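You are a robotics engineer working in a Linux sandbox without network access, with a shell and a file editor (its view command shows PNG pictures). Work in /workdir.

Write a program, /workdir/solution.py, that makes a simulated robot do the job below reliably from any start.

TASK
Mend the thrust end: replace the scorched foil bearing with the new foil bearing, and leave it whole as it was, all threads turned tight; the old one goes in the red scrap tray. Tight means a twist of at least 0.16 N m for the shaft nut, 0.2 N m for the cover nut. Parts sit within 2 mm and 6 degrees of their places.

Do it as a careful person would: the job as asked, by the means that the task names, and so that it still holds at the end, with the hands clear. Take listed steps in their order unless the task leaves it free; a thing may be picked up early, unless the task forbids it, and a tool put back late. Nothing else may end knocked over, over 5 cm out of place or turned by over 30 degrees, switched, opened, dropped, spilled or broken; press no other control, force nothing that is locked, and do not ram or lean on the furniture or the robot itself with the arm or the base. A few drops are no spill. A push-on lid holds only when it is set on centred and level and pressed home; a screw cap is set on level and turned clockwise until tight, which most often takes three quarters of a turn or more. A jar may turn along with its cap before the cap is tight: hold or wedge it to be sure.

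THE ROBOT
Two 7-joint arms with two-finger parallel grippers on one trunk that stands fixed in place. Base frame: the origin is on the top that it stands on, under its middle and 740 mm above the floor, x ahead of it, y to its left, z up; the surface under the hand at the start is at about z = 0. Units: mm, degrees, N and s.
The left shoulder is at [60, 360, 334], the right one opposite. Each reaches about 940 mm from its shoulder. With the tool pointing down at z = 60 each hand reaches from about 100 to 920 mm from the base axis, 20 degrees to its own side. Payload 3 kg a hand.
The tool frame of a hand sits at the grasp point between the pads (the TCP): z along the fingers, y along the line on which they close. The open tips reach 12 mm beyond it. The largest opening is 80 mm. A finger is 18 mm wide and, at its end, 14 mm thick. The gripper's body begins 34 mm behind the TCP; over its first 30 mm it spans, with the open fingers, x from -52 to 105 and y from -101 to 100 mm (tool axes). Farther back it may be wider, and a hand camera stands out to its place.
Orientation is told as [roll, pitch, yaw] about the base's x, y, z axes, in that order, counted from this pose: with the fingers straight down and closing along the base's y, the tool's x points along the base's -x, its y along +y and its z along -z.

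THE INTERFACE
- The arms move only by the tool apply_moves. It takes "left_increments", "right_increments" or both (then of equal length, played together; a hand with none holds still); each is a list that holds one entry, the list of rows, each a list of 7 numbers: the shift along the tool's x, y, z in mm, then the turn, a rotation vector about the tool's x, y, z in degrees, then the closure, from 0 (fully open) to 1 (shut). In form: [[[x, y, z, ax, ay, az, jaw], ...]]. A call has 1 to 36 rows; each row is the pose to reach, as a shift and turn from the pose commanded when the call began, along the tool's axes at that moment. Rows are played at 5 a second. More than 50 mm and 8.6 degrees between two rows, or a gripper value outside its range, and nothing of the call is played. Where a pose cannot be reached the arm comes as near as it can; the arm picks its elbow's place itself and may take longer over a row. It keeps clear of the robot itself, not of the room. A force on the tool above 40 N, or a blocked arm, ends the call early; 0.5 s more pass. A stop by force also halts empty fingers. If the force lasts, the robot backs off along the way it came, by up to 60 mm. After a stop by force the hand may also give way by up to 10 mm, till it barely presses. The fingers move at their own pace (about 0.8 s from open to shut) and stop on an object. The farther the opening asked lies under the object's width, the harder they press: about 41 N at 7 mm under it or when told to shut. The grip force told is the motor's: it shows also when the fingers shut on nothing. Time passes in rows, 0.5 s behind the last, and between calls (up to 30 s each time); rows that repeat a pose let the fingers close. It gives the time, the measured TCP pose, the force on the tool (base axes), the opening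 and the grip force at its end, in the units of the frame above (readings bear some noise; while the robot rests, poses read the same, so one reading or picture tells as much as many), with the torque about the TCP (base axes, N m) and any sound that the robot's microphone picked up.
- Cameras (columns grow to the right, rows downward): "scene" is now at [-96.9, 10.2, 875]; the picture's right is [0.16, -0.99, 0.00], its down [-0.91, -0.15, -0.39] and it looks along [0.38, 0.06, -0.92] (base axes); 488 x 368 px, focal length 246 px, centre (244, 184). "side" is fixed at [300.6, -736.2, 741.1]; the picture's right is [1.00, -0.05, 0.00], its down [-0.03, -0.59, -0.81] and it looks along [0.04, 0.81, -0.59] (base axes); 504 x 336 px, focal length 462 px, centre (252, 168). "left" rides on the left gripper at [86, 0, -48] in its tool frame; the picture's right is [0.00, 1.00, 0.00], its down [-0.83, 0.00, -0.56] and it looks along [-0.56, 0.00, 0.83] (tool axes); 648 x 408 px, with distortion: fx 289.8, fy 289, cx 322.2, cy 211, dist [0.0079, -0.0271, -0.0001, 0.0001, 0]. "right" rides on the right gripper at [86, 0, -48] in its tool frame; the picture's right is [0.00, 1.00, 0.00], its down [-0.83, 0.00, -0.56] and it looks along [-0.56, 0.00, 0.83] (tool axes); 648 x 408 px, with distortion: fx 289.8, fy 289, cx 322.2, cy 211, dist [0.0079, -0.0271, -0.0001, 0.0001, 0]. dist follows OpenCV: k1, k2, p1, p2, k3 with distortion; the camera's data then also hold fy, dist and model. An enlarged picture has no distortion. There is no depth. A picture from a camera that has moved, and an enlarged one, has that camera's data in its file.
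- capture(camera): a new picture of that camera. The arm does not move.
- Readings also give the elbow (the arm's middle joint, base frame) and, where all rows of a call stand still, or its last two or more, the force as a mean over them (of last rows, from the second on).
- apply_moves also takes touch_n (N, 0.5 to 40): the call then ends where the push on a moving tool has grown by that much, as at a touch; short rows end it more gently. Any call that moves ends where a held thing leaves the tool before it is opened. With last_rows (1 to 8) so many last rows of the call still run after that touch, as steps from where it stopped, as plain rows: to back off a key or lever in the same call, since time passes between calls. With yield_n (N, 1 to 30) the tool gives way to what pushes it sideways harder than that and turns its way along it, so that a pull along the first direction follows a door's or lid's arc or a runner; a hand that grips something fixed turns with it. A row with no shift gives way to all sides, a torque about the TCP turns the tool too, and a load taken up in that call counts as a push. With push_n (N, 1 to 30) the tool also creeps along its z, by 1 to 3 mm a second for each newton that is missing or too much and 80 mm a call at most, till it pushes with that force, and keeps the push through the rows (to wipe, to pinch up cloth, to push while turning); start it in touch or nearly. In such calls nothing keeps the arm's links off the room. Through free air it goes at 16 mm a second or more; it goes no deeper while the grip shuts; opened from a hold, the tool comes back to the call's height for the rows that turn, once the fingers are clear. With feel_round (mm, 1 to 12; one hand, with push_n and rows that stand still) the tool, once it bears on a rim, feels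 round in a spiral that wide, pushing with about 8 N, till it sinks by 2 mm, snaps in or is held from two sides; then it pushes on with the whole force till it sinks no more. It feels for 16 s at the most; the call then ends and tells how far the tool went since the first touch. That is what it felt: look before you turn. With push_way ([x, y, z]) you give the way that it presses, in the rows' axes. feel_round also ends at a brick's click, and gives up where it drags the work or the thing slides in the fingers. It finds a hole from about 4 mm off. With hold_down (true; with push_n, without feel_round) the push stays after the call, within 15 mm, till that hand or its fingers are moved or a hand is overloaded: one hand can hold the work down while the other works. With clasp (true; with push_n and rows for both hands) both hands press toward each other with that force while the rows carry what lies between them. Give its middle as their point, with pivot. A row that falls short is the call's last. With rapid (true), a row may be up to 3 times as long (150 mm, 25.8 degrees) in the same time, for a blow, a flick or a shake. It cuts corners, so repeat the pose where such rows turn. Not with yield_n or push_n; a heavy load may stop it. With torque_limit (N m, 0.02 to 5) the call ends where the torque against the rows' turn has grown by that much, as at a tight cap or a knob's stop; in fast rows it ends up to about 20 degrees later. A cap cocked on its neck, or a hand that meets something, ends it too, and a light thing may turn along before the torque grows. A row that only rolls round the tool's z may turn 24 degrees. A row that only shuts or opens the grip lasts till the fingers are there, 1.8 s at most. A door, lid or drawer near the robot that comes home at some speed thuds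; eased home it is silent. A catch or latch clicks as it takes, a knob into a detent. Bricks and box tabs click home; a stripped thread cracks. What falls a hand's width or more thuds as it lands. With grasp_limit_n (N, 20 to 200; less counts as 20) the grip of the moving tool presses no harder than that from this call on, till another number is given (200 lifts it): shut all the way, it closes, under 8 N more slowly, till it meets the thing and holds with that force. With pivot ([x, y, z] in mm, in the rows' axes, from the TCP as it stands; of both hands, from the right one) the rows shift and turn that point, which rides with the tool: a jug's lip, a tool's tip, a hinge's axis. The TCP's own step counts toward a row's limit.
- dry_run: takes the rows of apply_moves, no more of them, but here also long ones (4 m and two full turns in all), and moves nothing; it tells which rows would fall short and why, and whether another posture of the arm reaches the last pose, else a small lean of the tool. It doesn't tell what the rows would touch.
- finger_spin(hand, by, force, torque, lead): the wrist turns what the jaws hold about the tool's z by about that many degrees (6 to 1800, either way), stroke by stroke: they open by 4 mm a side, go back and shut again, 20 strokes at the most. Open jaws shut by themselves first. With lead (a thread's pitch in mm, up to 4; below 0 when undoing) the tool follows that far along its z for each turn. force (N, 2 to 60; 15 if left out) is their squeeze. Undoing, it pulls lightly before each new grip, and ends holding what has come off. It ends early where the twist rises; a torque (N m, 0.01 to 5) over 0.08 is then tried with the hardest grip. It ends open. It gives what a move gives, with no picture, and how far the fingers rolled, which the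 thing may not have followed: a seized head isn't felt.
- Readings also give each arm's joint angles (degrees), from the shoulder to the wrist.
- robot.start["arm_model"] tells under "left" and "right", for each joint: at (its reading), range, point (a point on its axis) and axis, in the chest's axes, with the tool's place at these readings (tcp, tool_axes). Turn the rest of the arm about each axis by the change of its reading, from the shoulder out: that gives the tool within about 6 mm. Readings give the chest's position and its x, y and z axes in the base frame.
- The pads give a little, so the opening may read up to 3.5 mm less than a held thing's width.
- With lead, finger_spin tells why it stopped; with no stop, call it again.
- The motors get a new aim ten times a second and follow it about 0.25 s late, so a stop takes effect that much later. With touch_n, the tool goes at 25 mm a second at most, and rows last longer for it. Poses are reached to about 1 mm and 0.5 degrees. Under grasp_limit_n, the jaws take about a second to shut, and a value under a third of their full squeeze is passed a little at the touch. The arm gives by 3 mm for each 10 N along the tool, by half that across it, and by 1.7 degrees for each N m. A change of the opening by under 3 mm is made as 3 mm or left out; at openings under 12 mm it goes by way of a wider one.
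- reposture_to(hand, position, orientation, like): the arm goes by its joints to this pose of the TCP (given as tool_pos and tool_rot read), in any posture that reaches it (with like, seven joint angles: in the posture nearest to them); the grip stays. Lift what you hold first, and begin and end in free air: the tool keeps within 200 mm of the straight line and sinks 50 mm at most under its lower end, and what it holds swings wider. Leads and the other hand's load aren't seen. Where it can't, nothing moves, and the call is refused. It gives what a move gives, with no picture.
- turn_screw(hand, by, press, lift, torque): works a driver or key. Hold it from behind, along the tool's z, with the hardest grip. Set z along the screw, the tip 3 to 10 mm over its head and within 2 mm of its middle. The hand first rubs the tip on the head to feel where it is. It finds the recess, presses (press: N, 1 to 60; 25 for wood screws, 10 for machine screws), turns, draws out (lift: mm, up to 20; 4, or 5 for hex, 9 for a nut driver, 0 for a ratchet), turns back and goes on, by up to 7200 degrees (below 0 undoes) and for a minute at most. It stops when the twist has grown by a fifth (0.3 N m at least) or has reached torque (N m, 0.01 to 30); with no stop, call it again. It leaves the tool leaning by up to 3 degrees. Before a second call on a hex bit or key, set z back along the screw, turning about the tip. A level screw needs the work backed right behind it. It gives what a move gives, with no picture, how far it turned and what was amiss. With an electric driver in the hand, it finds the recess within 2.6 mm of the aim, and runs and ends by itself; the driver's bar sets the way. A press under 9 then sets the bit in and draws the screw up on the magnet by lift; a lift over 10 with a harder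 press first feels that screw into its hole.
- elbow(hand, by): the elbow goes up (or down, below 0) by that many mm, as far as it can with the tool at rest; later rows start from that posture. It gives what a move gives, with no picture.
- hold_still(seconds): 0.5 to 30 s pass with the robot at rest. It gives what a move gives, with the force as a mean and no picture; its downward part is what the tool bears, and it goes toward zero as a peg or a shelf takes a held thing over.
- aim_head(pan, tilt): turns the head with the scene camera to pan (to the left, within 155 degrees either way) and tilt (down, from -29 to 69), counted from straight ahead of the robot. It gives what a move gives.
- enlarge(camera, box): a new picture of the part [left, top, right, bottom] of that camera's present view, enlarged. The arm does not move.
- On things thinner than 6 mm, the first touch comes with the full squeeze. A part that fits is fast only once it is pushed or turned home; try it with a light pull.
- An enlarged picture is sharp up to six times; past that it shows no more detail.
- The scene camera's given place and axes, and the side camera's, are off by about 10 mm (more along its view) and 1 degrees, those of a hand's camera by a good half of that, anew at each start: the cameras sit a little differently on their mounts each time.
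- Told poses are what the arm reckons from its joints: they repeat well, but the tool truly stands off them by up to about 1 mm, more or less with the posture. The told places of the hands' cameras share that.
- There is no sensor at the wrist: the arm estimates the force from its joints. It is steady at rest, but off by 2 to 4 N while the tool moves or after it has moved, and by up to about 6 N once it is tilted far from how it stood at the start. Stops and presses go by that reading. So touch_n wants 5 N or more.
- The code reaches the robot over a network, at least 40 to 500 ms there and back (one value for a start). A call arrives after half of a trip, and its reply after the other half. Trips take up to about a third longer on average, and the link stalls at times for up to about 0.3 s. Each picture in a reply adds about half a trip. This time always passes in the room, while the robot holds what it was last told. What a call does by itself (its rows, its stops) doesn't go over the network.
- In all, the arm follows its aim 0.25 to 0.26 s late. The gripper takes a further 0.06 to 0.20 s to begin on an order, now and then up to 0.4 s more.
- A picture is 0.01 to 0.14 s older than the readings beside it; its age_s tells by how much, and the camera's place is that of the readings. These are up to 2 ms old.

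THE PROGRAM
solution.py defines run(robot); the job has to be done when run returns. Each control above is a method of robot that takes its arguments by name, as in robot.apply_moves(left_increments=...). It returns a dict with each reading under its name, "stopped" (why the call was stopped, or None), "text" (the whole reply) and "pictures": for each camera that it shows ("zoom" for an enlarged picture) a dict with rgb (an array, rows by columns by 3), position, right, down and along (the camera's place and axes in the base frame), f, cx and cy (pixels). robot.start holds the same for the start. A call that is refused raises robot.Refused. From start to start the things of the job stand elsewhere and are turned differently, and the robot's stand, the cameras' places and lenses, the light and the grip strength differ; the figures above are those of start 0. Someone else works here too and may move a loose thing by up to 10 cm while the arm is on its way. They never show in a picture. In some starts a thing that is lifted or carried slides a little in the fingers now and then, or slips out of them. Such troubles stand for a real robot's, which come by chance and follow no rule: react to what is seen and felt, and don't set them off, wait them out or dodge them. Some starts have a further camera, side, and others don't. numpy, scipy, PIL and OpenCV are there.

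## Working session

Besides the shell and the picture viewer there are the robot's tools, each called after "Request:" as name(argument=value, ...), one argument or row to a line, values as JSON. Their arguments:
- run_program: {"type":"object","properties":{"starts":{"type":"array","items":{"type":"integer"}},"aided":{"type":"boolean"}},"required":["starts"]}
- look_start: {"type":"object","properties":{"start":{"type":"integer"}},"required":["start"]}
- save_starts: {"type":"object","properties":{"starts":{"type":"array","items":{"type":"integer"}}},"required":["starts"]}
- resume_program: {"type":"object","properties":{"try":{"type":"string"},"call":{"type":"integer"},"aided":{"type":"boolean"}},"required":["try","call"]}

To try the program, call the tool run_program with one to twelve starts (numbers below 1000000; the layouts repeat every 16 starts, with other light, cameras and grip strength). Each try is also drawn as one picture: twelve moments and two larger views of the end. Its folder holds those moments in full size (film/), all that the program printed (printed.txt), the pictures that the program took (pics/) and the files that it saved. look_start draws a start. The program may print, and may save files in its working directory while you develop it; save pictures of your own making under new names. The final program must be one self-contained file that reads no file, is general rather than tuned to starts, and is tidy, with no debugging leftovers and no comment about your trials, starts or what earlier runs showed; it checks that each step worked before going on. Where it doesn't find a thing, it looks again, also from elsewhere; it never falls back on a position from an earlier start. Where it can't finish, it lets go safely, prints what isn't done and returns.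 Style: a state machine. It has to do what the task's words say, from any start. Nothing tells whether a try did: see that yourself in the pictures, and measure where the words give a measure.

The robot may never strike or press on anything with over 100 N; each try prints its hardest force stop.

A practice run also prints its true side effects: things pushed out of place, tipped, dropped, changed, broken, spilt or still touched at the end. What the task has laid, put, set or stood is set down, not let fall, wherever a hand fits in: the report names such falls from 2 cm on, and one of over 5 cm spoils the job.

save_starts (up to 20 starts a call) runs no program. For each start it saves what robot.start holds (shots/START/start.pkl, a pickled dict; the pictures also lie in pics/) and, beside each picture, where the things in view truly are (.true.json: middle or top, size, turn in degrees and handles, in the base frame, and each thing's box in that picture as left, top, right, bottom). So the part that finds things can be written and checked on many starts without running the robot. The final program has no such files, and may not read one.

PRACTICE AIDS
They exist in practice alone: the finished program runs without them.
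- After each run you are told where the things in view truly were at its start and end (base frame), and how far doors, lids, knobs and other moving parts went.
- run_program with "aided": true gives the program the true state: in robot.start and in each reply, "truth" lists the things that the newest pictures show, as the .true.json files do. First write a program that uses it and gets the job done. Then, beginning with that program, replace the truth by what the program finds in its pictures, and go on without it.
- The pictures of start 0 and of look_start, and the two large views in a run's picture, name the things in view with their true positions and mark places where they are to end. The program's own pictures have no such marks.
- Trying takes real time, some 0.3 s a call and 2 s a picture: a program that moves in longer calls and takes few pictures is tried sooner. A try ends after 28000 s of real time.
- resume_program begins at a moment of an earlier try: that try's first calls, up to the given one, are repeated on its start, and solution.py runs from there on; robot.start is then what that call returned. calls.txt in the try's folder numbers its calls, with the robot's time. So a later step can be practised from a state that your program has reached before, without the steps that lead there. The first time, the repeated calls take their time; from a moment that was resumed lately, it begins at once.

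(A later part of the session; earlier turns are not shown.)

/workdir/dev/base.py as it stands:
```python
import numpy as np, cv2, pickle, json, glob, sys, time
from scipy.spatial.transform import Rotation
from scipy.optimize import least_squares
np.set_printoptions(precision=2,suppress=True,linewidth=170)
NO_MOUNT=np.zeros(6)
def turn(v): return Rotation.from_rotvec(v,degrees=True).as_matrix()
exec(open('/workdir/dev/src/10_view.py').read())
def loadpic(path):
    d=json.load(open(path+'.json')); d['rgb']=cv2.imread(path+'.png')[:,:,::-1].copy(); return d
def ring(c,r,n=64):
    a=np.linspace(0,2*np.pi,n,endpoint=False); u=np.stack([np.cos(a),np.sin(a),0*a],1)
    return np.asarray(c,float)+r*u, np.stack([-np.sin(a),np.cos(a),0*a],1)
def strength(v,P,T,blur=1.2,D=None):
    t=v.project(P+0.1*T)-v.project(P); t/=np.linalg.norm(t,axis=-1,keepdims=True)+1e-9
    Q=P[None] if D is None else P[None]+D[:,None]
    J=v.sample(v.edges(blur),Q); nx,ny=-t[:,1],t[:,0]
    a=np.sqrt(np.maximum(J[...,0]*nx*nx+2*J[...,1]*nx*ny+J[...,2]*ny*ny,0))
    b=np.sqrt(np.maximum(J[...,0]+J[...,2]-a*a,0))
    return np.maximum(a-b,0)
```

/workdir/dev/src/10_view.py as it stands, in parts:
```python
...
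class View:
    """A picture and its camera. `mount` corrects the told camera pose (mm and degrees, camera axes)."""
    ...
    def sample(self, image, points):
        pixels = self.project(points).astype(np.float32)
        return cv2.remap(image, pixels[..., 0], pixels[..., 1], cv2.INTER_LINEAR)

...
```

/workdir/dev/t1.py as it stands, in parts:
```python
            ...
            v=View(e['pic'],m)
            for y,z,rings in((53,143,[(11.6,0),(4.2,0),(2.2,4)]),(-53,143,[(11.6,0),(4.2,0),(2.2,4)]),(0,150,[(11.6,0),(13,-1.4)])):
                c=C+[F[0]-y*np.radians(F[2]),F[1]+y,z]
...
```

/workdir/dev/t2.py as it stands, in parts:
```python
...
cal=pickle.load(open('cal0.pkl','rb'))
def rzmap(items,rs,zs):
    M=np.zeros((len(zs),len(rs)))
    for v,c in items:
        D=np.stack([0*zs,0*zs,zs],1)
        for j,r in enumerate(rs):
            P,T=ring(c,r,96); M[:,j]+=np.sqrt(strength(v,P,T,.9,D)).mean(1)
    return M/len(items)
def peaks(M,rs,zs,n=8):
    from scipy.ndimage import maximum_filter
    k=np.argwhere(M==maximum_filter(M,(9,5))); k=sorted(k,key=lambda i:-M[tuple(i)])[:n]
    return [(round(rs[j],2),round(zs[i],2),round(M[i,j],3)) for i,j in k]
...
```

```bash
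cd /workdir/dev; sed -i 's/\[(11.6,0),(4.2,0),(2.2,4)\]/[(12,0),(13,-1),(4.3,0),(2,3.5)]/g; s/\[(11.6,0),(13,-1.4)\]/[(11.5,0),(13,-1.5)]/' t1.py; python3 t1.py; python3 t2.py; cat > t3.py <<'E'
from t2 import *
m,C,yaw=cal[0]
def run(name,files,c,rs,zs,n=10):
    it=[(View(loadpic('../runs/'+f),m),np.array(c,float)) for f in files]
    best=None
    M=rzmap(it,rs,zs); print(name,np.array(peaks(M,rs,zs,n)).tolist())
A='009_start0/pics/';B='011_start0/pics/'
run('shaftnut',['007_start0/pics/120_zoom','007_start0/pics/119_right'],C,np.arange(1,30,.1),np.arange(80,125,.2),14)
run('runner',[A+'177_zoom',A+'176_right'],C,np.arange(1,30,.1),np.arange(66,122,.2),14)
run('old',[A+'194_zoom',A+'207_zoom',A+'216_zoom',A+'229_zoom'],C,np.arange(1,30,.1),np.arange(66,122,.2),20)
run('empty',[B+'249_zoom',B+'261_zoom'],C,np.arange(1,30,.1),np.arange(50,122,.2),10)
run('new',[B+'265_zoom',B+'264_right'],[301,-140.4,0],np.arange(1,30,.1),np.arange(0,36,.2),10)
E
python3 t3.py
```

```text
0 10 mount [ 6.19 -4.98 -1.42  0.11  0.27  0.1 ] fix [-0.02  0.35  0.58] rms 0.11 0.24
6 10 mount [ 3.63 -0.46 -5.45 -0.06  0.08  0.06] fix [-0.19  0.58 -0.04] rms 0.06 0.15
7 10 mount [  0.02  -5.58 -16.45   0.32   0.05   0.05] fix [-0.37  0.19  0.43] rms 0.06 0.14
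8 10 mount [-2.56 -5.65 15.03  0.47 -0.08 -0.03] fix [ 0.23 -0.13 -0.3 ] rms 0.1 0.24
11 10 mount [ 6.25  2.07  4.98 -0.03  0.78  0.3 ] fix [0.62 0.51 0.03] rms 0.06 0.15
13 8 mount [ 5.02  4.41 13.61  0.08  0.49  0.24] fix [ 0.18 -0.73  0.06] rms 0.08 0.19
14 10 mount [-1.42  0.84  5.26  0.14  0.07  0.1 ] fix [-0.39  0.1   0.61] rms 0.06 0.13
15 10 mount [ 0.46  2.01 -2.17 -0.17  0.15 -0.02] fix [-0.04 -0.34 -0.01] rms 0.07 0.13
53 43 [[3.3, 143.4, 0.637], [4.4, 143.0, 0.508], [2.0, 146.2, 0.499], [13.1, 141.8, 0.445], [12.1, 143.4, 0.384], [13.4, 135.0, 0.243], [12.8, 127.2, 0.178], [11.5, 129.4, 0.176], [8.2, 134.6, 0.142], [7.4, 151.0, 0.141]]
0 32 [[12.9, 148.6, 0.499], [11.5, 150.2, 0.384], [12.9, 129.4, 0.287], [14.9, 154.2, 0.106], [7.9, 142.2, 0.088], [8.4, 142.8, 0.088], [7.4, 141.6, 0.087], [6.4, 140.2, 0.083], [1.9, 134.4, 0.078], [2.6, 135.0, 0.078]]
[[65.7, 68.8, 0.171], [74.3, 55.4, 0.064], [73.6, 77.0, 0.052], [73.1, 78.4, 0.052], [69.4, 67.0, 0.052], [72.5, 79.2, 0.052], [74.7, 75.8, 0.051], [74.6, 77.8, 0.051]]
shaftnut [[3.0, 116.6, 0.809], [4.4, 117.8, 0.722], [5.4, 119.0, 0.404], [13.1, 117.8, 0.401], [27.1, 88.6, 0.395], [12.0, 119.0, 0.377], [12.9, 109.4, 0.376], [10.6, 102.8, 0.357], [11.9, 90.2, 0.349], [12.9, 106.4, 0.347], [26.0, 89.6, 0.336], [1.3, 121.0, 0.336], [27.1, 84.8, 0.312], [11.7, 107.8, 0.311]]
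runner [[5.6, 102.6, 0.641], [12.1, 102.6, 0.523], [7.4, 102.4, 0.517], [6.5, 100.8, 0.482], [8.4, 103.6, 0.482], [27.1, 88.8, 0.423], [6.7, 104.2, 0.416], [11.2, 104.0, 0.386], [7.4, 105.0, 0.38], [4.9, 104.4, 0.366], [8.8, 107.0, 0.349], [9.7, 105.8, 0.342], [4.1, 109.6, 0.34], [12.2, 91.0, 0.32]]
old [[21.1, 86.4, 0.391], [18.1, 86.4, 0.388], [14.8, 86.8, 0.367], [24.3, 87.0, 0.357], [3.8, 103.0, 0.334], [3.0, 116.8, 0.325], [5.5, 102.8, 0.311], [20.0, 83.4, 0.304], [7.2, 85.4, 0.299], [22.6, 90.0, 0.296], [22.3, 90.4, 0.29], [16.6, 83.0, 0.265], [20.8, 92.6, 0.259], [19.6, 90.0, 0.258], [25.4, 74.2, 0.255], [22.7, 84.0, 0.253], [8.0, 86.4, 0.241], [18.3, 79.8, 0.239], [1.0, 95.6, 0.234], [24.4, 71.2, 0.232]]
empty [[18.4, 69.0, 0.453], [18.8, 68.2, 0.432], [19.5, 70.0, 0.383], [4.0, 103.4, 0.364], [3.0, 116.8, 0.346], [5.5, 103.0, 0.323], [1.0, 95.2, 0.272], [5.0, 105.2, 0.258], [6.8, 51.6, 0.24], [1.0, 98.4, 0.234]]
new [[7.5, 29.8, 0.702], [24.2, 31.0, 0.536], [25.2, 30.2, 0.495], [9.3, 33.0, 0.472], [9.3, 27.4, 0.431], [10.9, 30.4, 0.385], [4.7, 24.4, 0.343], [28.1, 24.8, 0.303], [3.3, 22.2, 0.298], [1.8, 13.4, 0.298]]
```

```bash
cd /workdir; grep -rhoE "(stopped|commanded)[^']{0,200}" runs/*/printed.txt | sed -E 's/[-0-9.]+/N/g' | sort | uniq -c | sort -rn | head -12
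```

```text
     17 stopped in row N (right hand): the force on the tool changed by as much as was asked; the commanded pose now lies on the row
      3 stopped: the twist at the wrist rose to the torque asked for
      2 stopped in row N (right hand): the held thing left the tool; the commanded pose is now the measured one
      2 stopped in row N (right hand): the force on the tool passed its limit at N N (the readings are from after the stop); the commanded pose is now the me
      2 stopped
      1 stopped: it has come off its thread and is still held
      1 stopped in row N (right hand): the torque grew by the amount asked; the commanded pose is now the measured one
      1 stopped in row N (right hand): the force on the tool passed its limit at N N (the readings are from after the stop); the commanded pose is now the measured one [
      1 stopped in row N (right hand): the force on the tool passed its limit at N N (the readings are from after the stop); the commanded pose is now the measured one
      1 stopped in row N (right hand): the force on the tool passed its limit at N N (the readings are from after the stop); the commanded pose is now the m
```

```bash
cd /workdir/dev; cat > ylib.py <<'E'
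import numpy as np, cv2, pickle, re, time
from scipy.spatial.transform import Rotation
np.set_printoptions(precision=2,suppress=True,linewidth=150)
DOWN=np.diag([-1.,1.,-1.])
def turn(v): return Rotation.from_rotvec(v,degrees=True).as_matrix()
def axes_of(p): return turn([p[4],p[5],0])@turn([0,0,p[3]])@DOWN
def pose(p,yaw,lean=(0,0)): return np.array([*p,yaw,*lean],float)
def extra(r):
    return [l[:250] for l in r['text'].split('\n') if not re.match(r'(time_s|left_|right_|chest|head pan|left joints|right joints|stops so far)',l)] or ''
class Arm:
    def __init__(s,robot,h):
        s.robot,s.h=robot,h; s.sg=1 if h=='right' else -1; s.sh=np.array([60,-360.*s.sg]); s.jaw=0; s.read(robot.start)
    def read(s,r):
        s.r=r; p=np.array(r[s.h+'_tool_pos']); s.q=r[s.h+'_joint angles']
        s.R=Rotation.from_euler('xyz',r[s.h+'_tool_rot'],degrees=True).as_matrix()@DOWN
        z=-s.R[:,2]; ax=np.array([-z[1],z[0],0]); n=np.linalg.norm(ax); lean=ax/max(n,1e-9)*np.degrees(np.arctan2(n,z[2]))
        M=turn(-lean)@s.R@DOWN; y=np.degrees(np.arctan2(M[1,0],M[0,0])); g=s.az(p)-s.sg*s.q[6]
        s.p=pose(p,y+360*round((g-y)/360),lean[:2]); s.F=np.array(r[s.h+'_contact_force']); s.Tz=r[s.h+'_ft_torque'][2]; s.w=r[s.h+'_gripper_width']
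    def az(s,p): return np.degrees(np.arctan2(p[1]-s.sh[1],p[0]-s.sh[0]))
    def mid(s,p): return s.az(p)+45*s.sg
    def between(s,a,b,step=40,astep=8):
        def pol(p): return np.array([np.hypot(*(p[:2]-s.sh)),s.az(p),*p[2:]])
        A,B=pol(a),pol(b); d=B-A
        L=np.hypot(np.hypot(d[0],d[2]),np.radians(d[1])*max(A[0],B[0]))
        n=int(max(1,np.ceil(L/step),np.ceil((abs(d[3])+np.hypot(d[4],d[5]))/astep)))
        Q=A+d*np.arange(1,n+1)[:,None]/n
        return [np.array([*(s.sh+q[0]*np.array([np.cos(np.radians(q[1])),np.sin(np.radians(q[1]))])),*q[2:]]) for q in Q]
    def path(s,pts,**k):
        out=[];a=s.p
        for b in pts: out+=s.between(a,b,**k); a=b
        return out
    def rows(s,P): return [[*map(float,s.R.T@(p[:3]-s.p[:3])),*map(float,Rotation.from_matrix(s.R.T@axes_of(p)).as_rotvec(degrees=True)),float(s.jaw)] for p in P]
    def play(s,rows,**k):
        r=s.robot.apply_moves(**{s.h+'_increments':[rows]},**k); s.read(r)
        if extra(r): print('   ',extra(r))
        return r
    def go(s,*pts,hold=0,step=40,**k):
        P=s.path(pts,step=step); P+=[P[-1]]*hold
        while P: r=s.play(s.rows(P[:36]),**k); P=P[36:]
        return r
    def dry(s,*pts): return s.robot.dry_run(**{s.h+'_increments':[s.rows(s.path(pts,step=150,astep=45))]})['text']
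    def zoom(s,box): return s.robot.enlarge(camera=s.h,box=box)
def truth(r,name): return [t for t in r['truth'] if name in t['name']]
E
cat > e11.py <<'E'
def run(robot):
    a=Arm(robot,'right'); l=Arm(robot,'left'); log=[]
    C=np.array(truth(robot.start,'thrust cover')[0]['centre']); C[2]=0
    # hand outline
    l.go(pose([400,300,480],-90,(-55.7,0)),hold=1)
    for y in (0,90,180,-60):
        a.go(pose([400,-130,310],y),hold=1); r=robot.capture(camera='left'); log.append(dict(pic=r['pictures']['left'],p=a.p,R=a.R,w=a.w,q=a.q))
    pickle.dump(log,open('log.pkl','wb'))
    l.go(pose([450,450,480],0),pose([60,900,480],45))
    # tracking
    N=C+[0,-53,0]
    for T in (pose(N+[0,0,200],0),pose(N+[0,0,165],120),pose(N+[60,-100,165],30)):
        a.go(T); e=[a.p-T]
        for k in range(2): a.read(robot.hold_still(seconds=0.5)); e.append(a.p-T)
        for k in range(2): a.go(T); e.append(a.p-T)
        print('track',*[np.round(x,1) for x in e])
    T=pose(N+[0,0,165],a.mid(N)+100); a.jaw=1-34/80; a.go(T); a.go(T)
    def rel(dz=0,deg=0,step=24,hold=0,**k):
        n=int(max(1,np.ceil(abs(deg)/step),abs(dz)/5)); rows=[[0,0,dz*i/n,0,0,deg*i/n,a.jaw] for i in range(1,n+1)]
        return a.play(rows+[rows[-1]]*hold,**k)
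    def tz(n=3):
        o=[a.Tz]
        for k in range(n): a.read(robot.hold_still(seconds=0.5)); o.append(a.Tz)
        return o
    for d,st in ((60,24),(60,24),(20,2),(20,2),(-20,2),(-60,24),(5,1),(5,1),(-90,24)):
        rel(deg=d,step=st); print('free',d,st,tz(),a.F)
    a.jaw=1; rel(); print('shut',tz(2)); a.jaw=1-34/80; rel(); print('open',tz(2))
    rel(dz=22.5,touch_n=10); print('down',a.p,a.F)
    def nut():
        r=robot.enlarge(camera='right',box=[250,300,400,400])
        t=[t for t in truth(r,'cover nut') if t['centre'][1]<C[1]]
        return t[0]['yaw'] if t else None
    a.jaw=1; rel(); print('grip',a.w,a.r['right_grip_force'],a.F,tz(1),nut())
    for k in range(4): rel(deg=-5,step=1); print('undo',a.p[3].round(1),tz(1),nut())
    for k in range(9): rel(deg=5,step=1); print('do',a.p[3].round(1),tz(2),nut())
    a.jaw=1-34/80; rel(); print('open',tz(2),nut())
    for k in range(2):
        a.jaw=1; rel(); t0=tz(1); rel(deg=12,step=2); t1=tz(1); a.jaw=1-34/80; rel(); print('test',t0,t1,tz(1),nut())
    for k in range(2):
        a.jaw=1; rel(); t0=tz(1); rel(deg=48); t1=tz(1); a.jaw=1-34/80; rel(); print('fast',t0,t1,tz(1),nut())
    rel(dz=-60)
E
cat ylib.py e11.py > ../solution.py
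```

```text
(no output)
```

Request:
run_program(
  starts=[0],
  aided=true,
)

```text
start 0: the program ran to its end; ended at 190 s after 155 calls; force stops 0; side effects: none; picture: runs/017_start0/film.png
truly, at the start (base frame, mm): new foil bearing middle [301.0, -140.0, 15.0], turned 56.0 degrees; thrust cover middle [260.0, -30.0, 110.0], turned -90.0 degrees; cover nut middle [260.0, 23.0, 135.0], turned -90.0 degrees; cover nut middle [260.0, -83.0, 135.0], turned -90.0 degrees; thrust scrap top [205.0, 213.0, 4.0], turned -76.0 degrees; leaflet middle [552.0, 11.0, 133.0], turned -92.0 degrees
truly, at the end (base frame, mm): new foil bearing middle [301.0, -140.0, 15.0], turned 56.0 degrees; thrust cover middle [260.0, -30.0, 110.0], turned -90.0 degrees; cover nut middle [260.0, 23.0, 136.0], turned -90.0 degrees; cover nut middle [260.0, -83.0, 135.0], turned -110.0 degrees; thrust scrap top [205.0, 213.0, 4.0], turned -76.0 degrees; size fifty lip seal middle [75.0, -230.0, 5.0], turned -79.0 degrees; leaflet middle [552.0, 11.0, 133.0], turned -92.0 degrees; red scrap tray middle [205.0, 213.0, 18.0], turned -76.0 degrees
track [-0.1 -0.1  0.2  0.3  0.  -0.2] [ 0.1  0.   0.4  0.1  0.  -0.1] [ 0.1  0.   0.5  0.1  0.  -0.1] [ 0.1  0.   0.5  0.1  0.  -0.1] [ 0.1  0.4 -0.8 -0.3 -0.1  0.4]
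track [-0.3 -0.2  0.   0.3 -0.1 -0.3] [-0.3 -0.2  0.1  0.2  0.  -0.2] [-0.3 -0.2  0.1  0.2  0.  -0.2] [-0.3 -0.2  0.1  0.2  0.  -0.2] [-0.3  0.9  0.2 -0.3 -0.1  0.3]
track [ 0.3 -0.3 -0.6 -0.1  0.3  0.3] [ 0.2 -0.1 -0.7  0.1  0.3  0.3] [ 0.2 -0.1 -0.7  0.1  0.3  0.3] [ 0.1  0.  -0.6  0.1 -0.2 -0.3] [ 0.3 -0.2  0.5  0.1  0.3  0.2]
free 60 24 [-0.07, -0.07, -0.07, -0.08] [0.6 2.1 0.6]
free 60 24 [-0.01, -0.01, -0.01, -0.02] [1.6 0.  0.1]
free 20 2 [0.0, 0.01, 0.01, 0.01] [ 1.1  1.4 -0.3]
free 20 2 [0.02, 0.02, 0.01, 0.02] [ 1.1 -0.7  0.3]
free -20 2 [-0.04, -0.05, -0.04, -0.05] [0.2 2.2 1.2]
free -60 24 [0.0, 0.02, 0.01, 0.01] [0.8 0.1 1.2]
free 5 1 [-0.04, -0.04, -0.04, -0.03] [ 1.8 -0.3  0.8]
free 5 1 [-0.13, -0.14, -0.13, -0.13] [ 2.7 -0.6  0.5]
free -90 24 [-0.06, -0.02, -0.03, -0.02] [ 1.8 -0.8  1.1]
shut [-0.02, -0.03, -0.03]
open [-0.02, -0.03, -0.03]
down [260.   -83.2  142.1  199.    -0.19   0.25] [ 0.8 -1.   0.7]
grip 24.8 41.0 [-0.4  1.5  1.2] [0.22, 0.15] -90.0
undo 203.9 [0.07, -0.03] -85.0
undo 208.9 [0.04, 0.1] -80.0
undo 214.2 [0.0, 0.11] -74.0
undo 219.1 [0.04, 0.08] -69.0
do 214.2 [0.05, -0.04, -0.03] -74.0
do 209.4 [0.03, 0.04, -0.1] -78.0
do 204.4 [0.05, -0.03, -0.07] -82.0
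do 199.3 [0.1, 0.04, -0.15] -87.0
do 194.4 [0.2, 0.12, -0.12] -91.0
do 189.4 [0.25, 0.02, 0.02] -95.0
do 184.8 [0.23, 0.03, 0.15] -98.0
do 179.9 [0.35, 0.16, 0.22] -101.0
do 174.9 [0.45, 0.26, 0.21] -104.0
open [0.07, 0.07, 0.07] -104.0
test [0.11, 0.07] [0.24, 0.05] [0.03, 0.03] -106.0
test [-0.01, -0.05] [0.28, 0.24] [0.04, 0.04] -106.0
fast [0.03, -0.04] [0.34, 0.24] [-0.02, -0.02] -109.0
fast [-0.06, -0.1] [0.24, 0.0] [-0.09, -0.1] -110.0
```

```bash
cd /workdir/dev; cat > t4.py <<'E'
from base import *
L=pickle.load(open('../runs/017_start0/log.pkl','rb')); ims=[]
for e in L:
    v=View(e['pic']); p=e['p'][:3]; print(e['p'],e['q'],v.origin)
    # rectify on the vertical plane through the TCP
    u,w=np.meshgrid(np.arange(-200,200,.8),np.arange(330,-40,-.8))
    P=np.stack([p[0]+u,p[1]+0*u,p[2]+w],-1); im=v.sample(v.rgb,P)[:,:,::-1].copy()
    for k in range(-200,201,50): cv2.line(im,(int((k+200)/.8),0),(int((k+200)/.8),500),(0,255,255) if k else (0,0,255),1)
    for k in range(0,330,50): cv2.line(im,(0,int((330-k)/.8)),(500,int((330-k)/.8)),(0,255,255) if k else (0,0,255),1)
    ims.append(im)
cv2.imwrite('../pics/a.png',cv2.resize(np.vstack([np.hstack(ims[:2]),np.hstack(ims[2:])]),None,fx=1.5,fy=1.5))
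E
python3 t4.py
```

```text
[ 399.9 -130.3  310.1    0.     0.    -0. ] [15.8, -23.6, 17.5, 145.5, 8.2, 57.4, 27.4] [399.7 387.4 437. ]
[ 399.9 -129.8  310.2   89.9   -0.1    0. ] [30.1, -22.4, 3.9, 145.5, 1.7, 57.0, -57.2] [399.8 387.4 437. ]
[ 400.  -129.8  309.7  180.1    0.    -0.2] [44.1, -22.8, -9.5, 145.6, -4.5, 56.8, -142.4] [399.8 387.4 437. ]
[ 400.2  -130.5   310.    -60.1     0.04    0.14] [5.1, -25.2, 27.6, 145.1, 13.5, 58.4, 83.3] [399.8 387.4 437. ]
```

View /workdir/pics/a.png

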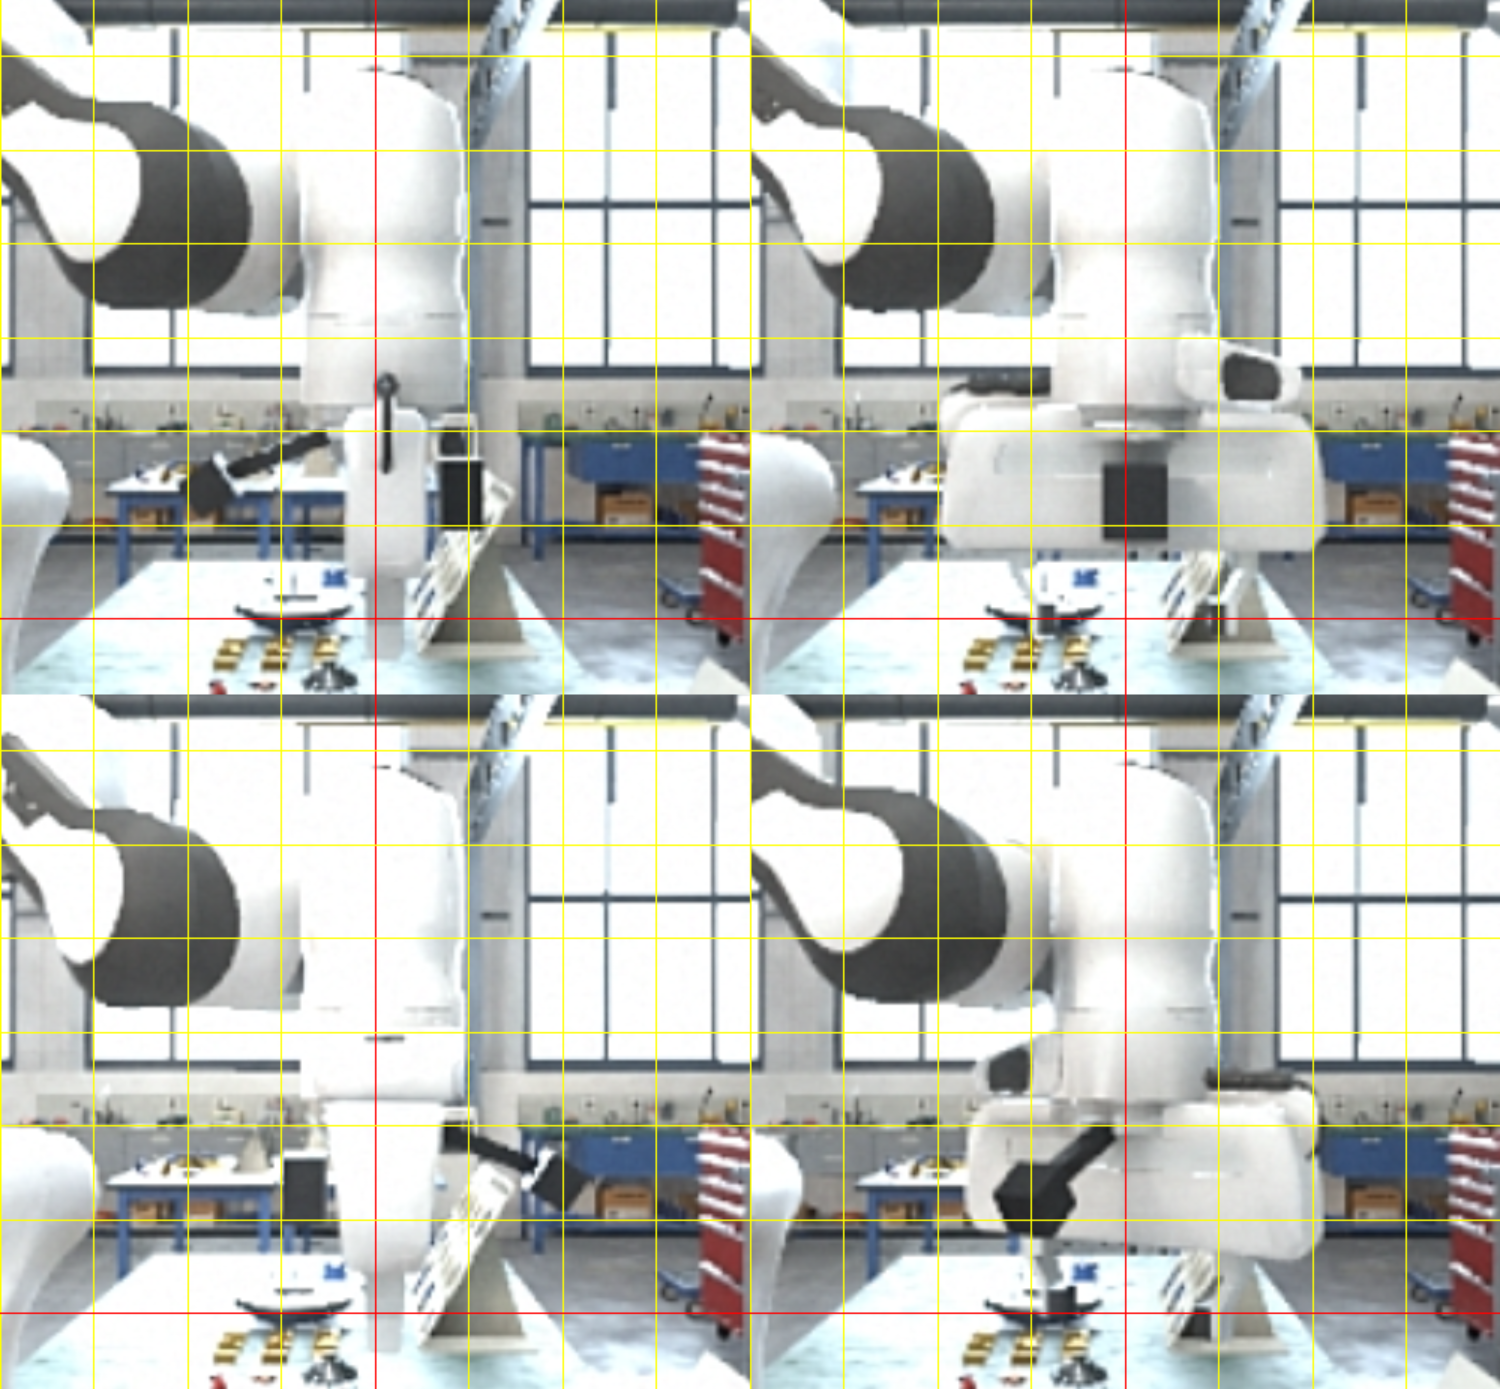

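```bash
cd /workdir/dev; cat > e12.py <<'E'
def run(robot):
    a=Arm(robot,'right'); l=Arm(robot,'left'); log=[]
    def keep(tag,h,r):
        for k,v in r['pictures'].items(): log.append(dict(tag=tag,hand=h.h,pic=v,p=h.p.copy(),R=h.R.copy(),w=h.w,truth=r['truth']))
    l.go(pose([*l.p[:2],480],0),pose([60,860,520],45))
    T={t['name']:t for t in robot.start['truth']}
    for P in (pose([420,-300,420],0),pose([420,-300,420],100),pose([420,60,420],190),pose([380,200,420],-45)):
        t=a.dry(P)
        if 'every row' not in t: print(P,t[:200]); continue
        a.go(P); r=robot.capture(camera='right'); keep('survey',a,r); T.update({t['name']:t for t in r['truth']})
    C=np.array(T['thrust cover']['centre']); C[2]=0
    B=np.array(T['new foil bearing']['centre']); B[2]=0
    S=np.array(T['thrust scrap']['top']); S[2]=0
    for yaw,z in ((-60,260),(20,200),(110,260),(190,200)):
        a.go(pose(C+[0,0,z],yaw),hold=1); keep('cal',a,a.zoom([124,60,524,340]))
    pickle.dump(log,open('log.pkl','wb'))
    a.go(pose(C+[0,0,240],a.mid(C)))
    msgs={}
    for name,P,z in (('B',B,30),('S',S,35)):
        u=(P[:2]-a.sh)/np.linalg.norm(P[:2]-a.sh)
        for ln,lean in (('0',(0,0)),('in',15*np.array([u[1],-u[0]])),('fwd',(0,20))):
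            out=''; ok=0
            for d in range(-150,151,30):
                y=a.mid(P)+d
                t=a.dry(pose(P+[0,0,200],y,lean),pose(P+[0,0,z],y,lean))
                k='ok' if 'every row' in t else 'A' if 'other arm' in t else 'B' if 'body' in t else 'S' if 'stretched' in t else 'J'
                out+=f" {y:.0f}:{k}"; ok+=k=='ok'
                if k!='ok': msgs.setdefault(k,t[:170])
            print(name,P[:2],ln,out)
            if ok>3: break
E
cat ylib.py e12.py > ../solution.py
```

```text
(no output)
```

Request:
run_program(
  starts=[27,29,31,28,22,18,23,21,20,30],
  aided=true,
)

```text
start 27: the program ran to its end; ended at 35 s after 64 calls; force stops 0; side effects: none; picture: runs/018_start27/film.png
truly, at the start (base frame, mm): new foil bearing middle [154.0, 126.0, 15.0], turned 170.0 degrees; thrust cover middle [310.0, 120.0, 110.0], turned -90.0 degrees; cover nut middle [310.0, 173.0, 135.0], turned -90.0 degrees; cover nut middle [310.0, 67.0, 135.0], turned -90.0 degrees; thrust scrap top [300.0, 440.0, 4.0], turned -90.0 degrees; leaflet middle [585.0, 173.0, 133.0], turned -100.0 degrees; red scrap tray middle [300.0, 440.0, 18.0], turned -90.0 degrees
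truly, at the end (base frame, mm): new foil bearing middle [154.0, 126.0, 15.0], turned 170.0 degrees; thrust cover middle [310.0, 120.0, 110.0], turned -90.0 degrees; cover nut middle [310.0, 173.0, 135.0], turned -90.0 degrees; cover nut middle [310.0, 67.0, 135.0], turned -90.0 degrees; thrust scrap top [300.0, 440.0, 4.0], turned -90.0 degrees; leaflet middle [585.0, 173.0, 133.0], turned -100.0 degrees; size fifty lip seal middle [125.0, -80.0, 5.0], turned -79.0 degrees; red scrap tray middle [300.0, 440.0, 18.0], turned -90.0 degrees
[380. 200. 420. -45.   0.   0.] right hand would fall short: row 5, 6 (row 5: joint 7 at its end (1 is at the shoulder); short by 4.0 mm and 49.0 degrees; another posture of the arm reaches the last pose)
B [154. 126.] 0  -26:ok 4:ok 34:ok 64:ok 94:ok 124:ok 154:ok 184:ok 214:ok 244:ok 274:ok
S [300. 440.] 0  -32:A -2:A 28:A 58:A 88:A 118:A 148:A 178:A 208:A 238:A 268:A
S [300. 440.] in  -32:A -2:A 28:A 58:A 88:A 118:A 148:A 178:A 208:A 238:A 268:A
S [300. 440.] fwd  -32:S -2:S 28:S 58:S 88:S 118:S 148:S 178:S 208:S 238:S 268:S

start 29: the program ran to its end; ended at 55 s after 64 calls; force stops 0; side effects: none; picture: runs/018_start29/film.png
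truly, at the start (base frame, mm): new foil bearing middle [298.0, 170.0, 15.0], turned -23.0 degrees; thrust cover middle [260.0, -30.0, 110.0], turned -90.0 degrees; cover nut middle [260.0, 23.0, 135.0], turned -90.0 degrees; cover nut middle [260.0, -83.0, 135.0], turned -90.0 degrees; thrust scrap top [133.0, 194.0, 4.0], turned 42.0 degrees; leaflet middle [568.0, -164.0, 133.0], turned -80.0 degrees
truly, at the end (base frame, mm): new foil bearing middle [298.0, 170.0, 15.0], turned -23.0 degrees; thrust cover middle [260.0, -30.0, 110.0], turned -90.0 degrees; cover nut middle [260.0, 23.0, 135.0], turned -90.0 degrees; cover nut middle [260.0, -83.0, 135.0], turned -90.0 degrees; thrust scrap top [133.0, 194.0, 4.0], turned 42.0 degrees; red scrap tray middle [133.0, 194.0, 18.0], turned 42.0 degrees; size fifty lip seal middle [75.0, -230.0, 5.0], turned -79.0 degrees; leaflet middle [568.0, -164.0, 133.0], turned -80.0 degrees
[380. 200. 420. -45.   0.   0.] right hand would fall short: row 5, 6 (row 5: joint 7 at its end (1 is at the shoulder); short by 4.0 mm and 49.0 degrees; another posture of the arm reaches the last pose)
B [298. 170.] 0  -39:ok -9:ok 21:ok 51:ok 81:ok 111:ok 141:ok 171:ok 201:ok 231:ok 261:ok
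S [133. 194.] 0  -23:A 7:A 37:A 67:A 97:A 127:A 157:A 187:A 217:A 247:A 277:A
S [133. 194.] in  -23:A 7:A 37:A 67:ok 97:ok 127:ok 157:A 187:A 217:A 247:A 277:A
S [133. 194.] fwd  -23:A 7:A 37:A 67:A 97:ok 127:ok 157:ok 187:A 217:A 247:A 277:A

start 31: the program ran to its end; ended at 65 s after 64 calls; force stops 0; side effects: none; picture: runs/018_start31/film.png
truly, at the start (base frame, mm): new foil bearing middle [105.0, 204.0, 15.0], turned 105.0 degrees; thrust cover middle [310.0, 20.0, 110.0], turned -90.0 degrees; cover nut middle [310.0, 73.0, 135.0], turned -90.0 degrees; cover nut middle [310.0, -33.0, 135.0], turned -90.0 degrees; thrust scrap top [300.0, 340.0, 4.0], turned -90.0 degrees; leaflet middle [604.0, -29.0, 133.0], turned -96.0 degrees
truly, at the end (base frame, mm): new foil bearing middle [105.0, 204.0, 15.0], turned 105.0 degrees; thrust cover middle [310.0, 20.0, 110.0], turned -90.0 degrees; cover nut middle [310.0, 73.0, 135.0], turned -90.0 degrees; cover nut middle [310.0, -33.0, 135.0], turned -90.0 degrees; thrust scrap top [300.0, 340.0, 4.0], turned -90.0 degrees; leaflet middle [604.0, -29.0, 133.0], turned -96.0 degrees; size fifty lip seal middle [125.0, -180.0, 5.0], turned -79.0 degrees; red scrap tray middle [300.0, 340.0, 18.0], turned -90.0 degrees
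[380. 200. 420. -45.   0.   0.] right hand would fall short: row 5, 6 (row 5: joint 7 at its end (1 is at the shoulder); short by 4.0 mm and 49.0 degrees; another posture of the arm reaches the last pose)
B [105. 204.] 0  -20:A 10:A 40:A 70:A 100:A 130:A 160:A 190:A 220:A 250:A 280:A
B [105. 204.] in  -20:A 10:A 40:A 70:ok 100:ok 130:A 160:A 190:A 220:A 250:A 280:A
B [105. 204.] fwd  -20:A 10:A 40:A 70:A 100:A 130:A 160:A 190:A 220:A 250:A 280:A
S [300. 340.] 0  -34:A -4:A 26:A 56:A 86:A 116:A 146:A 176:ok 206:ok 236:ok 266:ok

start 28: the program ran to its end; ended at 42 s after 42 calls; force stops 0; side effects: none; picture: runs/018_start28/film.png
truly, at the start (base frame, mm): new foil bearing middle [308.0, 138.0, 15.0], turned 103.0 degrees; thrust cover middle [260.0, -30.0, 110.0], turned -90.0 degrees; cover nut middle [260.0, 23.0, 135.0], turned -90.0 degrees; cover nut middle [260.0, -83.0, 135.0], turned -90.0 degrees; thrust scrap top [171.0, 156.0, 4.0], turned 53.0 degrees; leaflet middle [527.0, -144.0, 133.0], turned -99.0 degrees
truly, at the end (base frame, mm): new foil bearing middle [308.0, 138.0, 15.0], turned 103.0 degrees; thrust cover middle [260.0, -30.0, 110.0], turned -90.0 degrees; cover nut middle [260.0, 23.0, 135.0], turned -90.0 degrees; cover nut middle [260.0, -83.0, 135.0], turned -90.0 degrees; thrust scrap top [171.0, 156.0, 4.0], turned 53.0 degrees; red scrap tray middle [171.0, 156.0, 18.0], turned 53.0 degrees; leaflet middle [527.0, -144.0, 133.0], turned -99.0 degrees; size fifty lip seal middle [75.0, -230.0, 5.0], turned -79.0 degrees
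[380. 200. 420. -45.   0.   0.] right hand would fall short: row 5, 6 (row 5: joint 7 at its end (1 is at the shoulder); short by 4.0 mm and 49.0 degrees; another posture of the arm reaches the last pose)
B [308. 138.] 0  -41:ok -11:ok 19:ok 49:ok 79:ok 109:ok 139:ok 169:ok 199:ok 229:ok 259:ok
S [171. 156.] 0  -27:ok 3:ok 33:A 63:ok 93:ok 123:ok 153:ok 183:A 213:A 243:ok 273:ok

start 22: the program ran to its end; ended at 35 s after 42 calls; force stops 0; side effects: none; picture: runs/018_start22/film.png
truly, at the start (base frame, mm): new foil bearing middle [120.0, 21.0, 15.0], turned 111.0 degrees; thrust cover middle [260.0, -30.0, 110.0], turned -90.0 degrees; cover nut middle [260.0, 23.0, 135.0], turned -90.0 degrees; cover nut middle [260.0, -83.0, 135.0], turned -90.0 degrees; thrust scrap top [250.0, 290.0, 4.0], turned -90.0 degrees; leaflet middle [484.0, -114.0, 133.0], turned -102.0 degrees; red scrap tray middle [250.0, 290.0, 18.0], turned -90.0 degrees
truly, at the end (base frame, mm): new foil bearing middle [120.0, 21.0, 15.0], turned 111.0 degrees; thrust cover middle [260.0, -30.0, 110.0], turned -90.0 degrees; cover nut middle [260.0, 23.0, 135.0], turned -90.0 degrees; cover nut middle [260.0, -83.0, 135.0], turned -90.0 degrees; thrust scrap top [250.0, 290.0, 4.0], turned -90.0 degrees; leaflet middle [484.0, -114.0, 133.0], turned -102.0 degrees; size fifty lip seal middle [75.0, -230.0, 5.0], turned -79.0 degrees; red scrap tray middle [250.0, 290.0, 18.0], turned -90.0 degrees
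[380. 200. 420. -45.   0.   0.] right hand would fall short: row 5, 6 (row 5: joint 7 at its end (1 is at the shoulder); short by 4.0 mm and 49.0 degrees; another posture of the arm reaches the last pose)
B [120.  21.] 0  -24:ok 6:B 36:ok 66:ok 96:B 126:ok 156:ok 186:ok 216:ok 246:ok 276:B
S [250. 290.] 0  -31:A -1:A 29:A 59:A 89:A 119:ok 149:ok 179:ok 209:ok 239:A 269:A

start 18: the program ran to its end; ended at 37 s after 42 calls; force stops 0; side effects: none; picture: runs/018_start18/film.png
truly, at the start (base frame, mm): new foil bearing middle [117.0, 48.0, 15.0], turned -20.0 degrees; thrust cover middle [260.0, -30.0, 110.0], turned -90.0 degrees; cover nut middle [260.0, 23.0, 135.0], turned -90.0 degrees; cover nut middle [260.0, -83.0, 135.0], turned -90.0 degrees; thrust scrap top [250.0, 290.0, 4.0], turned -90.0 degrees; leaflet middle [549.0, -28.0, 133.0], turned -94.0 degrees
truly, at the end (base frame, mm): new foil bearing middle [117.0, 48.0, 15.0], turned -20.0 degrees; thrust cover middle [260.0, -30.0, 110.0], turned -90.0 degrees; cover nut middle [260.0, 23.0, 135.0], turned -90.0 degrees; cover nut middle [260.0, -83.0, 135.0], turned -90.0 degrees; thrust scrap top [250.0, 290.0, 4.0], turned -90.0 degrees; leaflet middle [549.0, -28.0, 133.0], turned -94.0 degrees; size fifty lip seal middle [75.0, -230.0, 5.0], turned -79.0 degrees; red scrap tray middle [250.0, 290.0, 18.0], turned -90.0 degrees
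[380. 200. 420. -45.   0.   0.] right hand would fall short: row 5, 6 (row 5: joint 7 at its end (1 is at the shoulder); short by 4.0 mm and 49.0 degrees; another posture of the arm reaches the last pose)
B [117.  48.] 0  -23:ok 7:B 37:B 67:ok 97:B 127:B 157:ok 187:ok 217:ok 247:ok 277:B
S [250. 290.] 0  -31:A -1:A 29:A 59:B 89:A 119:ok 149:ok 179:ok 209:ok 239:B 269:B

start 23: the program ran to its end; ended at 60 s after 42 calls; force stops 0; side effects: none; picture: runs/018_start23/film.png
truly, at the start (base frame, mm): new foil bearing middle [123.0, 151.0, 15.0], turned 60.0 degrees; thrust cover middle [260.0, -30.0, 110.0], turned -90.0 degrees; cover nut middle [260.0, 23.0, 135.0], turned -90.0 degrees; cover nut middle [260.0, -83.0, 135.0], turned -90.0 degrees; thrust scrap top [250.0, 290.0, 4.0], turned -90.0 degrees; leaflet middle [494.0, -35.0, 133.0], turned -102.0 degrees; red scrap tray middle [250.0, 290.0, 18.0], turned -90.0 degrees
truly, at the end (base frame, mm): new foil bearing middle [123.0, 151.0, 15.0], turned 60.0 degrees; thrust cover middle [260.0, -30.0, 110.0], turned -90.0 degrees; cover nut middle [260.0, 23.0, 135.0], turned -90.0 degrees; cover nut middle [260.0, -83.0, 135.0], turned -90.0 degrees; thrust scrap top [250.0, 290.0, 4.0], turned -90.0 degrees; leaflet middle [494.0, -35.0, 133.0], turned -102.0 degrees; size fifty lip seal middle [75.0, -230.0, 5.0], turned -79.0 degrees; red scrap tray middle [250.0, 290.0, 18.0], turned -90.0 degrees
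[380. 200. 420. -45.   0.   0.] right hand would fall short: row 5, 6 (row 5: joint 7 at its end (1 is at the shoulder); short by 4.0 mm and 49.0 degrees; another posture of the arm reaches the last pose)
B [123. 151.] 0  -22:ok 8:A 38:ok 68:ok 98:ok 128:ok 158:A 188:A 218:A 248:ok 278:ok
S [250. 290.] 0  -31:A -1:B 29:ok 59:B 89:A 119:ok 149:ok 179:ok 209:ok 239:B 269:B

start 21: the program ran to its end; ended at 43 s after 42 calls; force stops 0; side effects: none; picture: runs/018_start21/film.png
truly, at the start (base frame, mm): new foil bearing middle [233.0, 168.0, 15.0], turned -86.0 degrees; thrust cover middle [310.0, 20.0, 110.0], turned -90.0 degrees; cover nut middle [310.0, 73.0, 135.0], turned -90.0 degrees; cover nut middle [310.0, -33.0, 135.0], turned -90.0 degrees; thrust scrap top [300.0, 340.0, 4.0], turned -90.0 degrees; leaflet middle [520.0, -72.0, 133.0], turned -96.0 degrees; red scrap tray middle [300.0, 340.0, 18.0], turned -90.0 degrees
truly, at the end (base frame, mm): new foil bearing middle [233.0, 168.0, 15.0], turned -86.0 degrees; thrust cover middle [310.0, 20.0, 110.0], turned -90.0 degrees; cover nut middle [310.0, 73.0, 135.0], turned -90.0 degrees; cover nut middle [310.0, -33.0, 135.0], turned -90.0 degrees; thrust scrap top [300.0, 340.0, 4.0], turned -90.0 degrees; leaflet middle [520.0, -72.0, 133.0], turned -96.0 degrees; size fifty lip seal middle [125.0, -180.0, 5.0], turned -79.0 degrees; red scrap tray middle [300.0, 340.0, 18.0], turned -90.0 degrees
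[380. 200. 420. -45.   0.   0.] right hand would fall short: row 5, 6 (row 5: joint 7 at its end (1 is at the shoulder); short by 4.0 mm and 49.0 degrees; another posture of the arm reaches the last pose)
B [233. 168.] 0  -33:ok -3:ok 27:ok 57:ok 87:ok 117:ok 147:ok 177:ok 207:ok 237:ok 267:ok
S [300. 340.] 0  -34:A -4:A 26:A 56:A 86:A 116:A 146:ok 176:ok 206:ok 236:ok 266:ok

start 20: the program ran to its end; ended at 39 s after 42 calls; force stops 0; side effects: none; picture: runs/018_start20/film.png
truly, at the start (base frame, mm): new foil bearing middle [150.0, 51.0, 15.0], turned -27.0 degrees; thrust cover middle [310.0, 20.0, 110.0], turned -90.0 degrees; cover nut middle [310.0, 73.0, 135.0], turned -90.0 degrees; cover nut middle [310.0, -33.0, 135.0], turned -90.0 degrees; thrust scrap top [325.0, 202.0, 4.0], turned 55.0 degrees; leaflet middle [541.0, 5.0, 133.0], turned -86.0 degrees
truly, at the end (base frame, mm): new foil bearing middle [150.0, 51.0, 15.0], turned -27.0 degrees; thrust cover middle [310.0, 20.0, 110.0], turned -90.0 degrees; cover nut middle [310.0, 73.0, 135.0], turned -90.0 degrees; cover nut middle [310.0, -33.0, 135.0], turned -90.0 degrees; thrust scrap top [325.0, 202.0, 4.0], turned 55.0 degrees; leaflet middle [541.0, 5.0, 133.0], turned -86.0 degrees; red scrap tray middle [325.0, 202.0, 18.0], turned 55.0 degrees; size fifty lip seal middle [125.0, -180.0, 5.0], turned -79.0 degrees
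[380. 200. 420. -45.   0.   0.] right hand would fall short: row 5, 6 (row 5: joint 7 at its end (1 is at the shoulder); short by 4.0 mm and 49.0 degrees; another posture of the arm reaches the last pose)
B [150.  51.] 0  -27:ok 3:ok 33:ok 63:ok 93:ok 123:ok 153:ok 183:ok 213:ok 243:ok 273:ok
S [325. 202.] 0  -40:ok -10:ok 20:ok 50:ok 80:ok 110:ok 140:ok 170:ok 200:ok 230:ok 260:ok

start 30: the program ran to its end; ended at 39 s after 42 calls; force stops 0; side effects: none; picture: runs/018_start30/film.png
truly, at the start (base frame, mm): new foil bearing middle [282.0, -89.0, 15.0], turned -100.0 degrees; thrust cover middle [310.0, 20.0, 110.0], turned -90.0 degrees; cover nut middle [310.0, 73.0, 135.0], turned -90.0 degrees; cover nut middle [310.0, -33.0, 135.0], turned -90.0 degrees; thrust scrap top [254.0, 215.0, 4.0], turned -97.0 degrees; leaflet middle [569.0, -44.0, 133.0], turned -80.0 degrees
truly, at the end (base frame, mm): new foil bearing middle [282.0, -89.0, 15.0], turned -100.0 degrees; thrust cover middle [310.0, 20.0, 110.0], turned -90.0 degrees; cover nut middle [310.0, 73.0, 135.0], turned -90.0 degrees; cover nut middle [310.0, -33.0, 135.0], turned -90.0 degrees; thrust scrap top [254.0, 215.0, 4.0], turned -97.0 degrees; leaflet middle [569.0, -44.0, 133.0], turned -80.0 degrees; red scrap tray middle [254.0, 215.0, 18.0], turned -97.0 degrees; size fifty lip seal middle [125.0, -180.0, 5.0], turned -79.0 degrees
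[380. 200. 420. -45.   0.   0.] right hand would fall short: row 5, 6 (row 5: joint 7 at its end (1 is at the shoulder); short by 4.0 mm and 49.0 degrees; another posture of the arm reaches the last pose)
B [282. -89.] 0  -54:ok -24:ok 6:ok 36:ok 66:ok 96:ok 126:ok 156:ok 186:ok 216:ok 246:ok
S [254. 215.] 0  -34:ok -4:ok 26:ok 56:ok 86:ok 116:ok 146:ok 176:ok 206:ok 236:ok 266:ok
```

```bash
cd /workdir
python3 - <<'E'
import pickle,cv2,numpy as np
rows=[]
for s in (22,27,30,31):
    L=pickle.load(open(f'runs/018_start{s}/log.pkl','rb'))
    rows.append(np.hstack([cv2.resize(e['pic']['rgb'][:,:,::-1],(480,302),interpolation=cv2.INTER_AREA) for e in L[:4]]))
cv2.imwrite('pics/a.png',np.vstack(rows))
E
```

```text
(no output)
```

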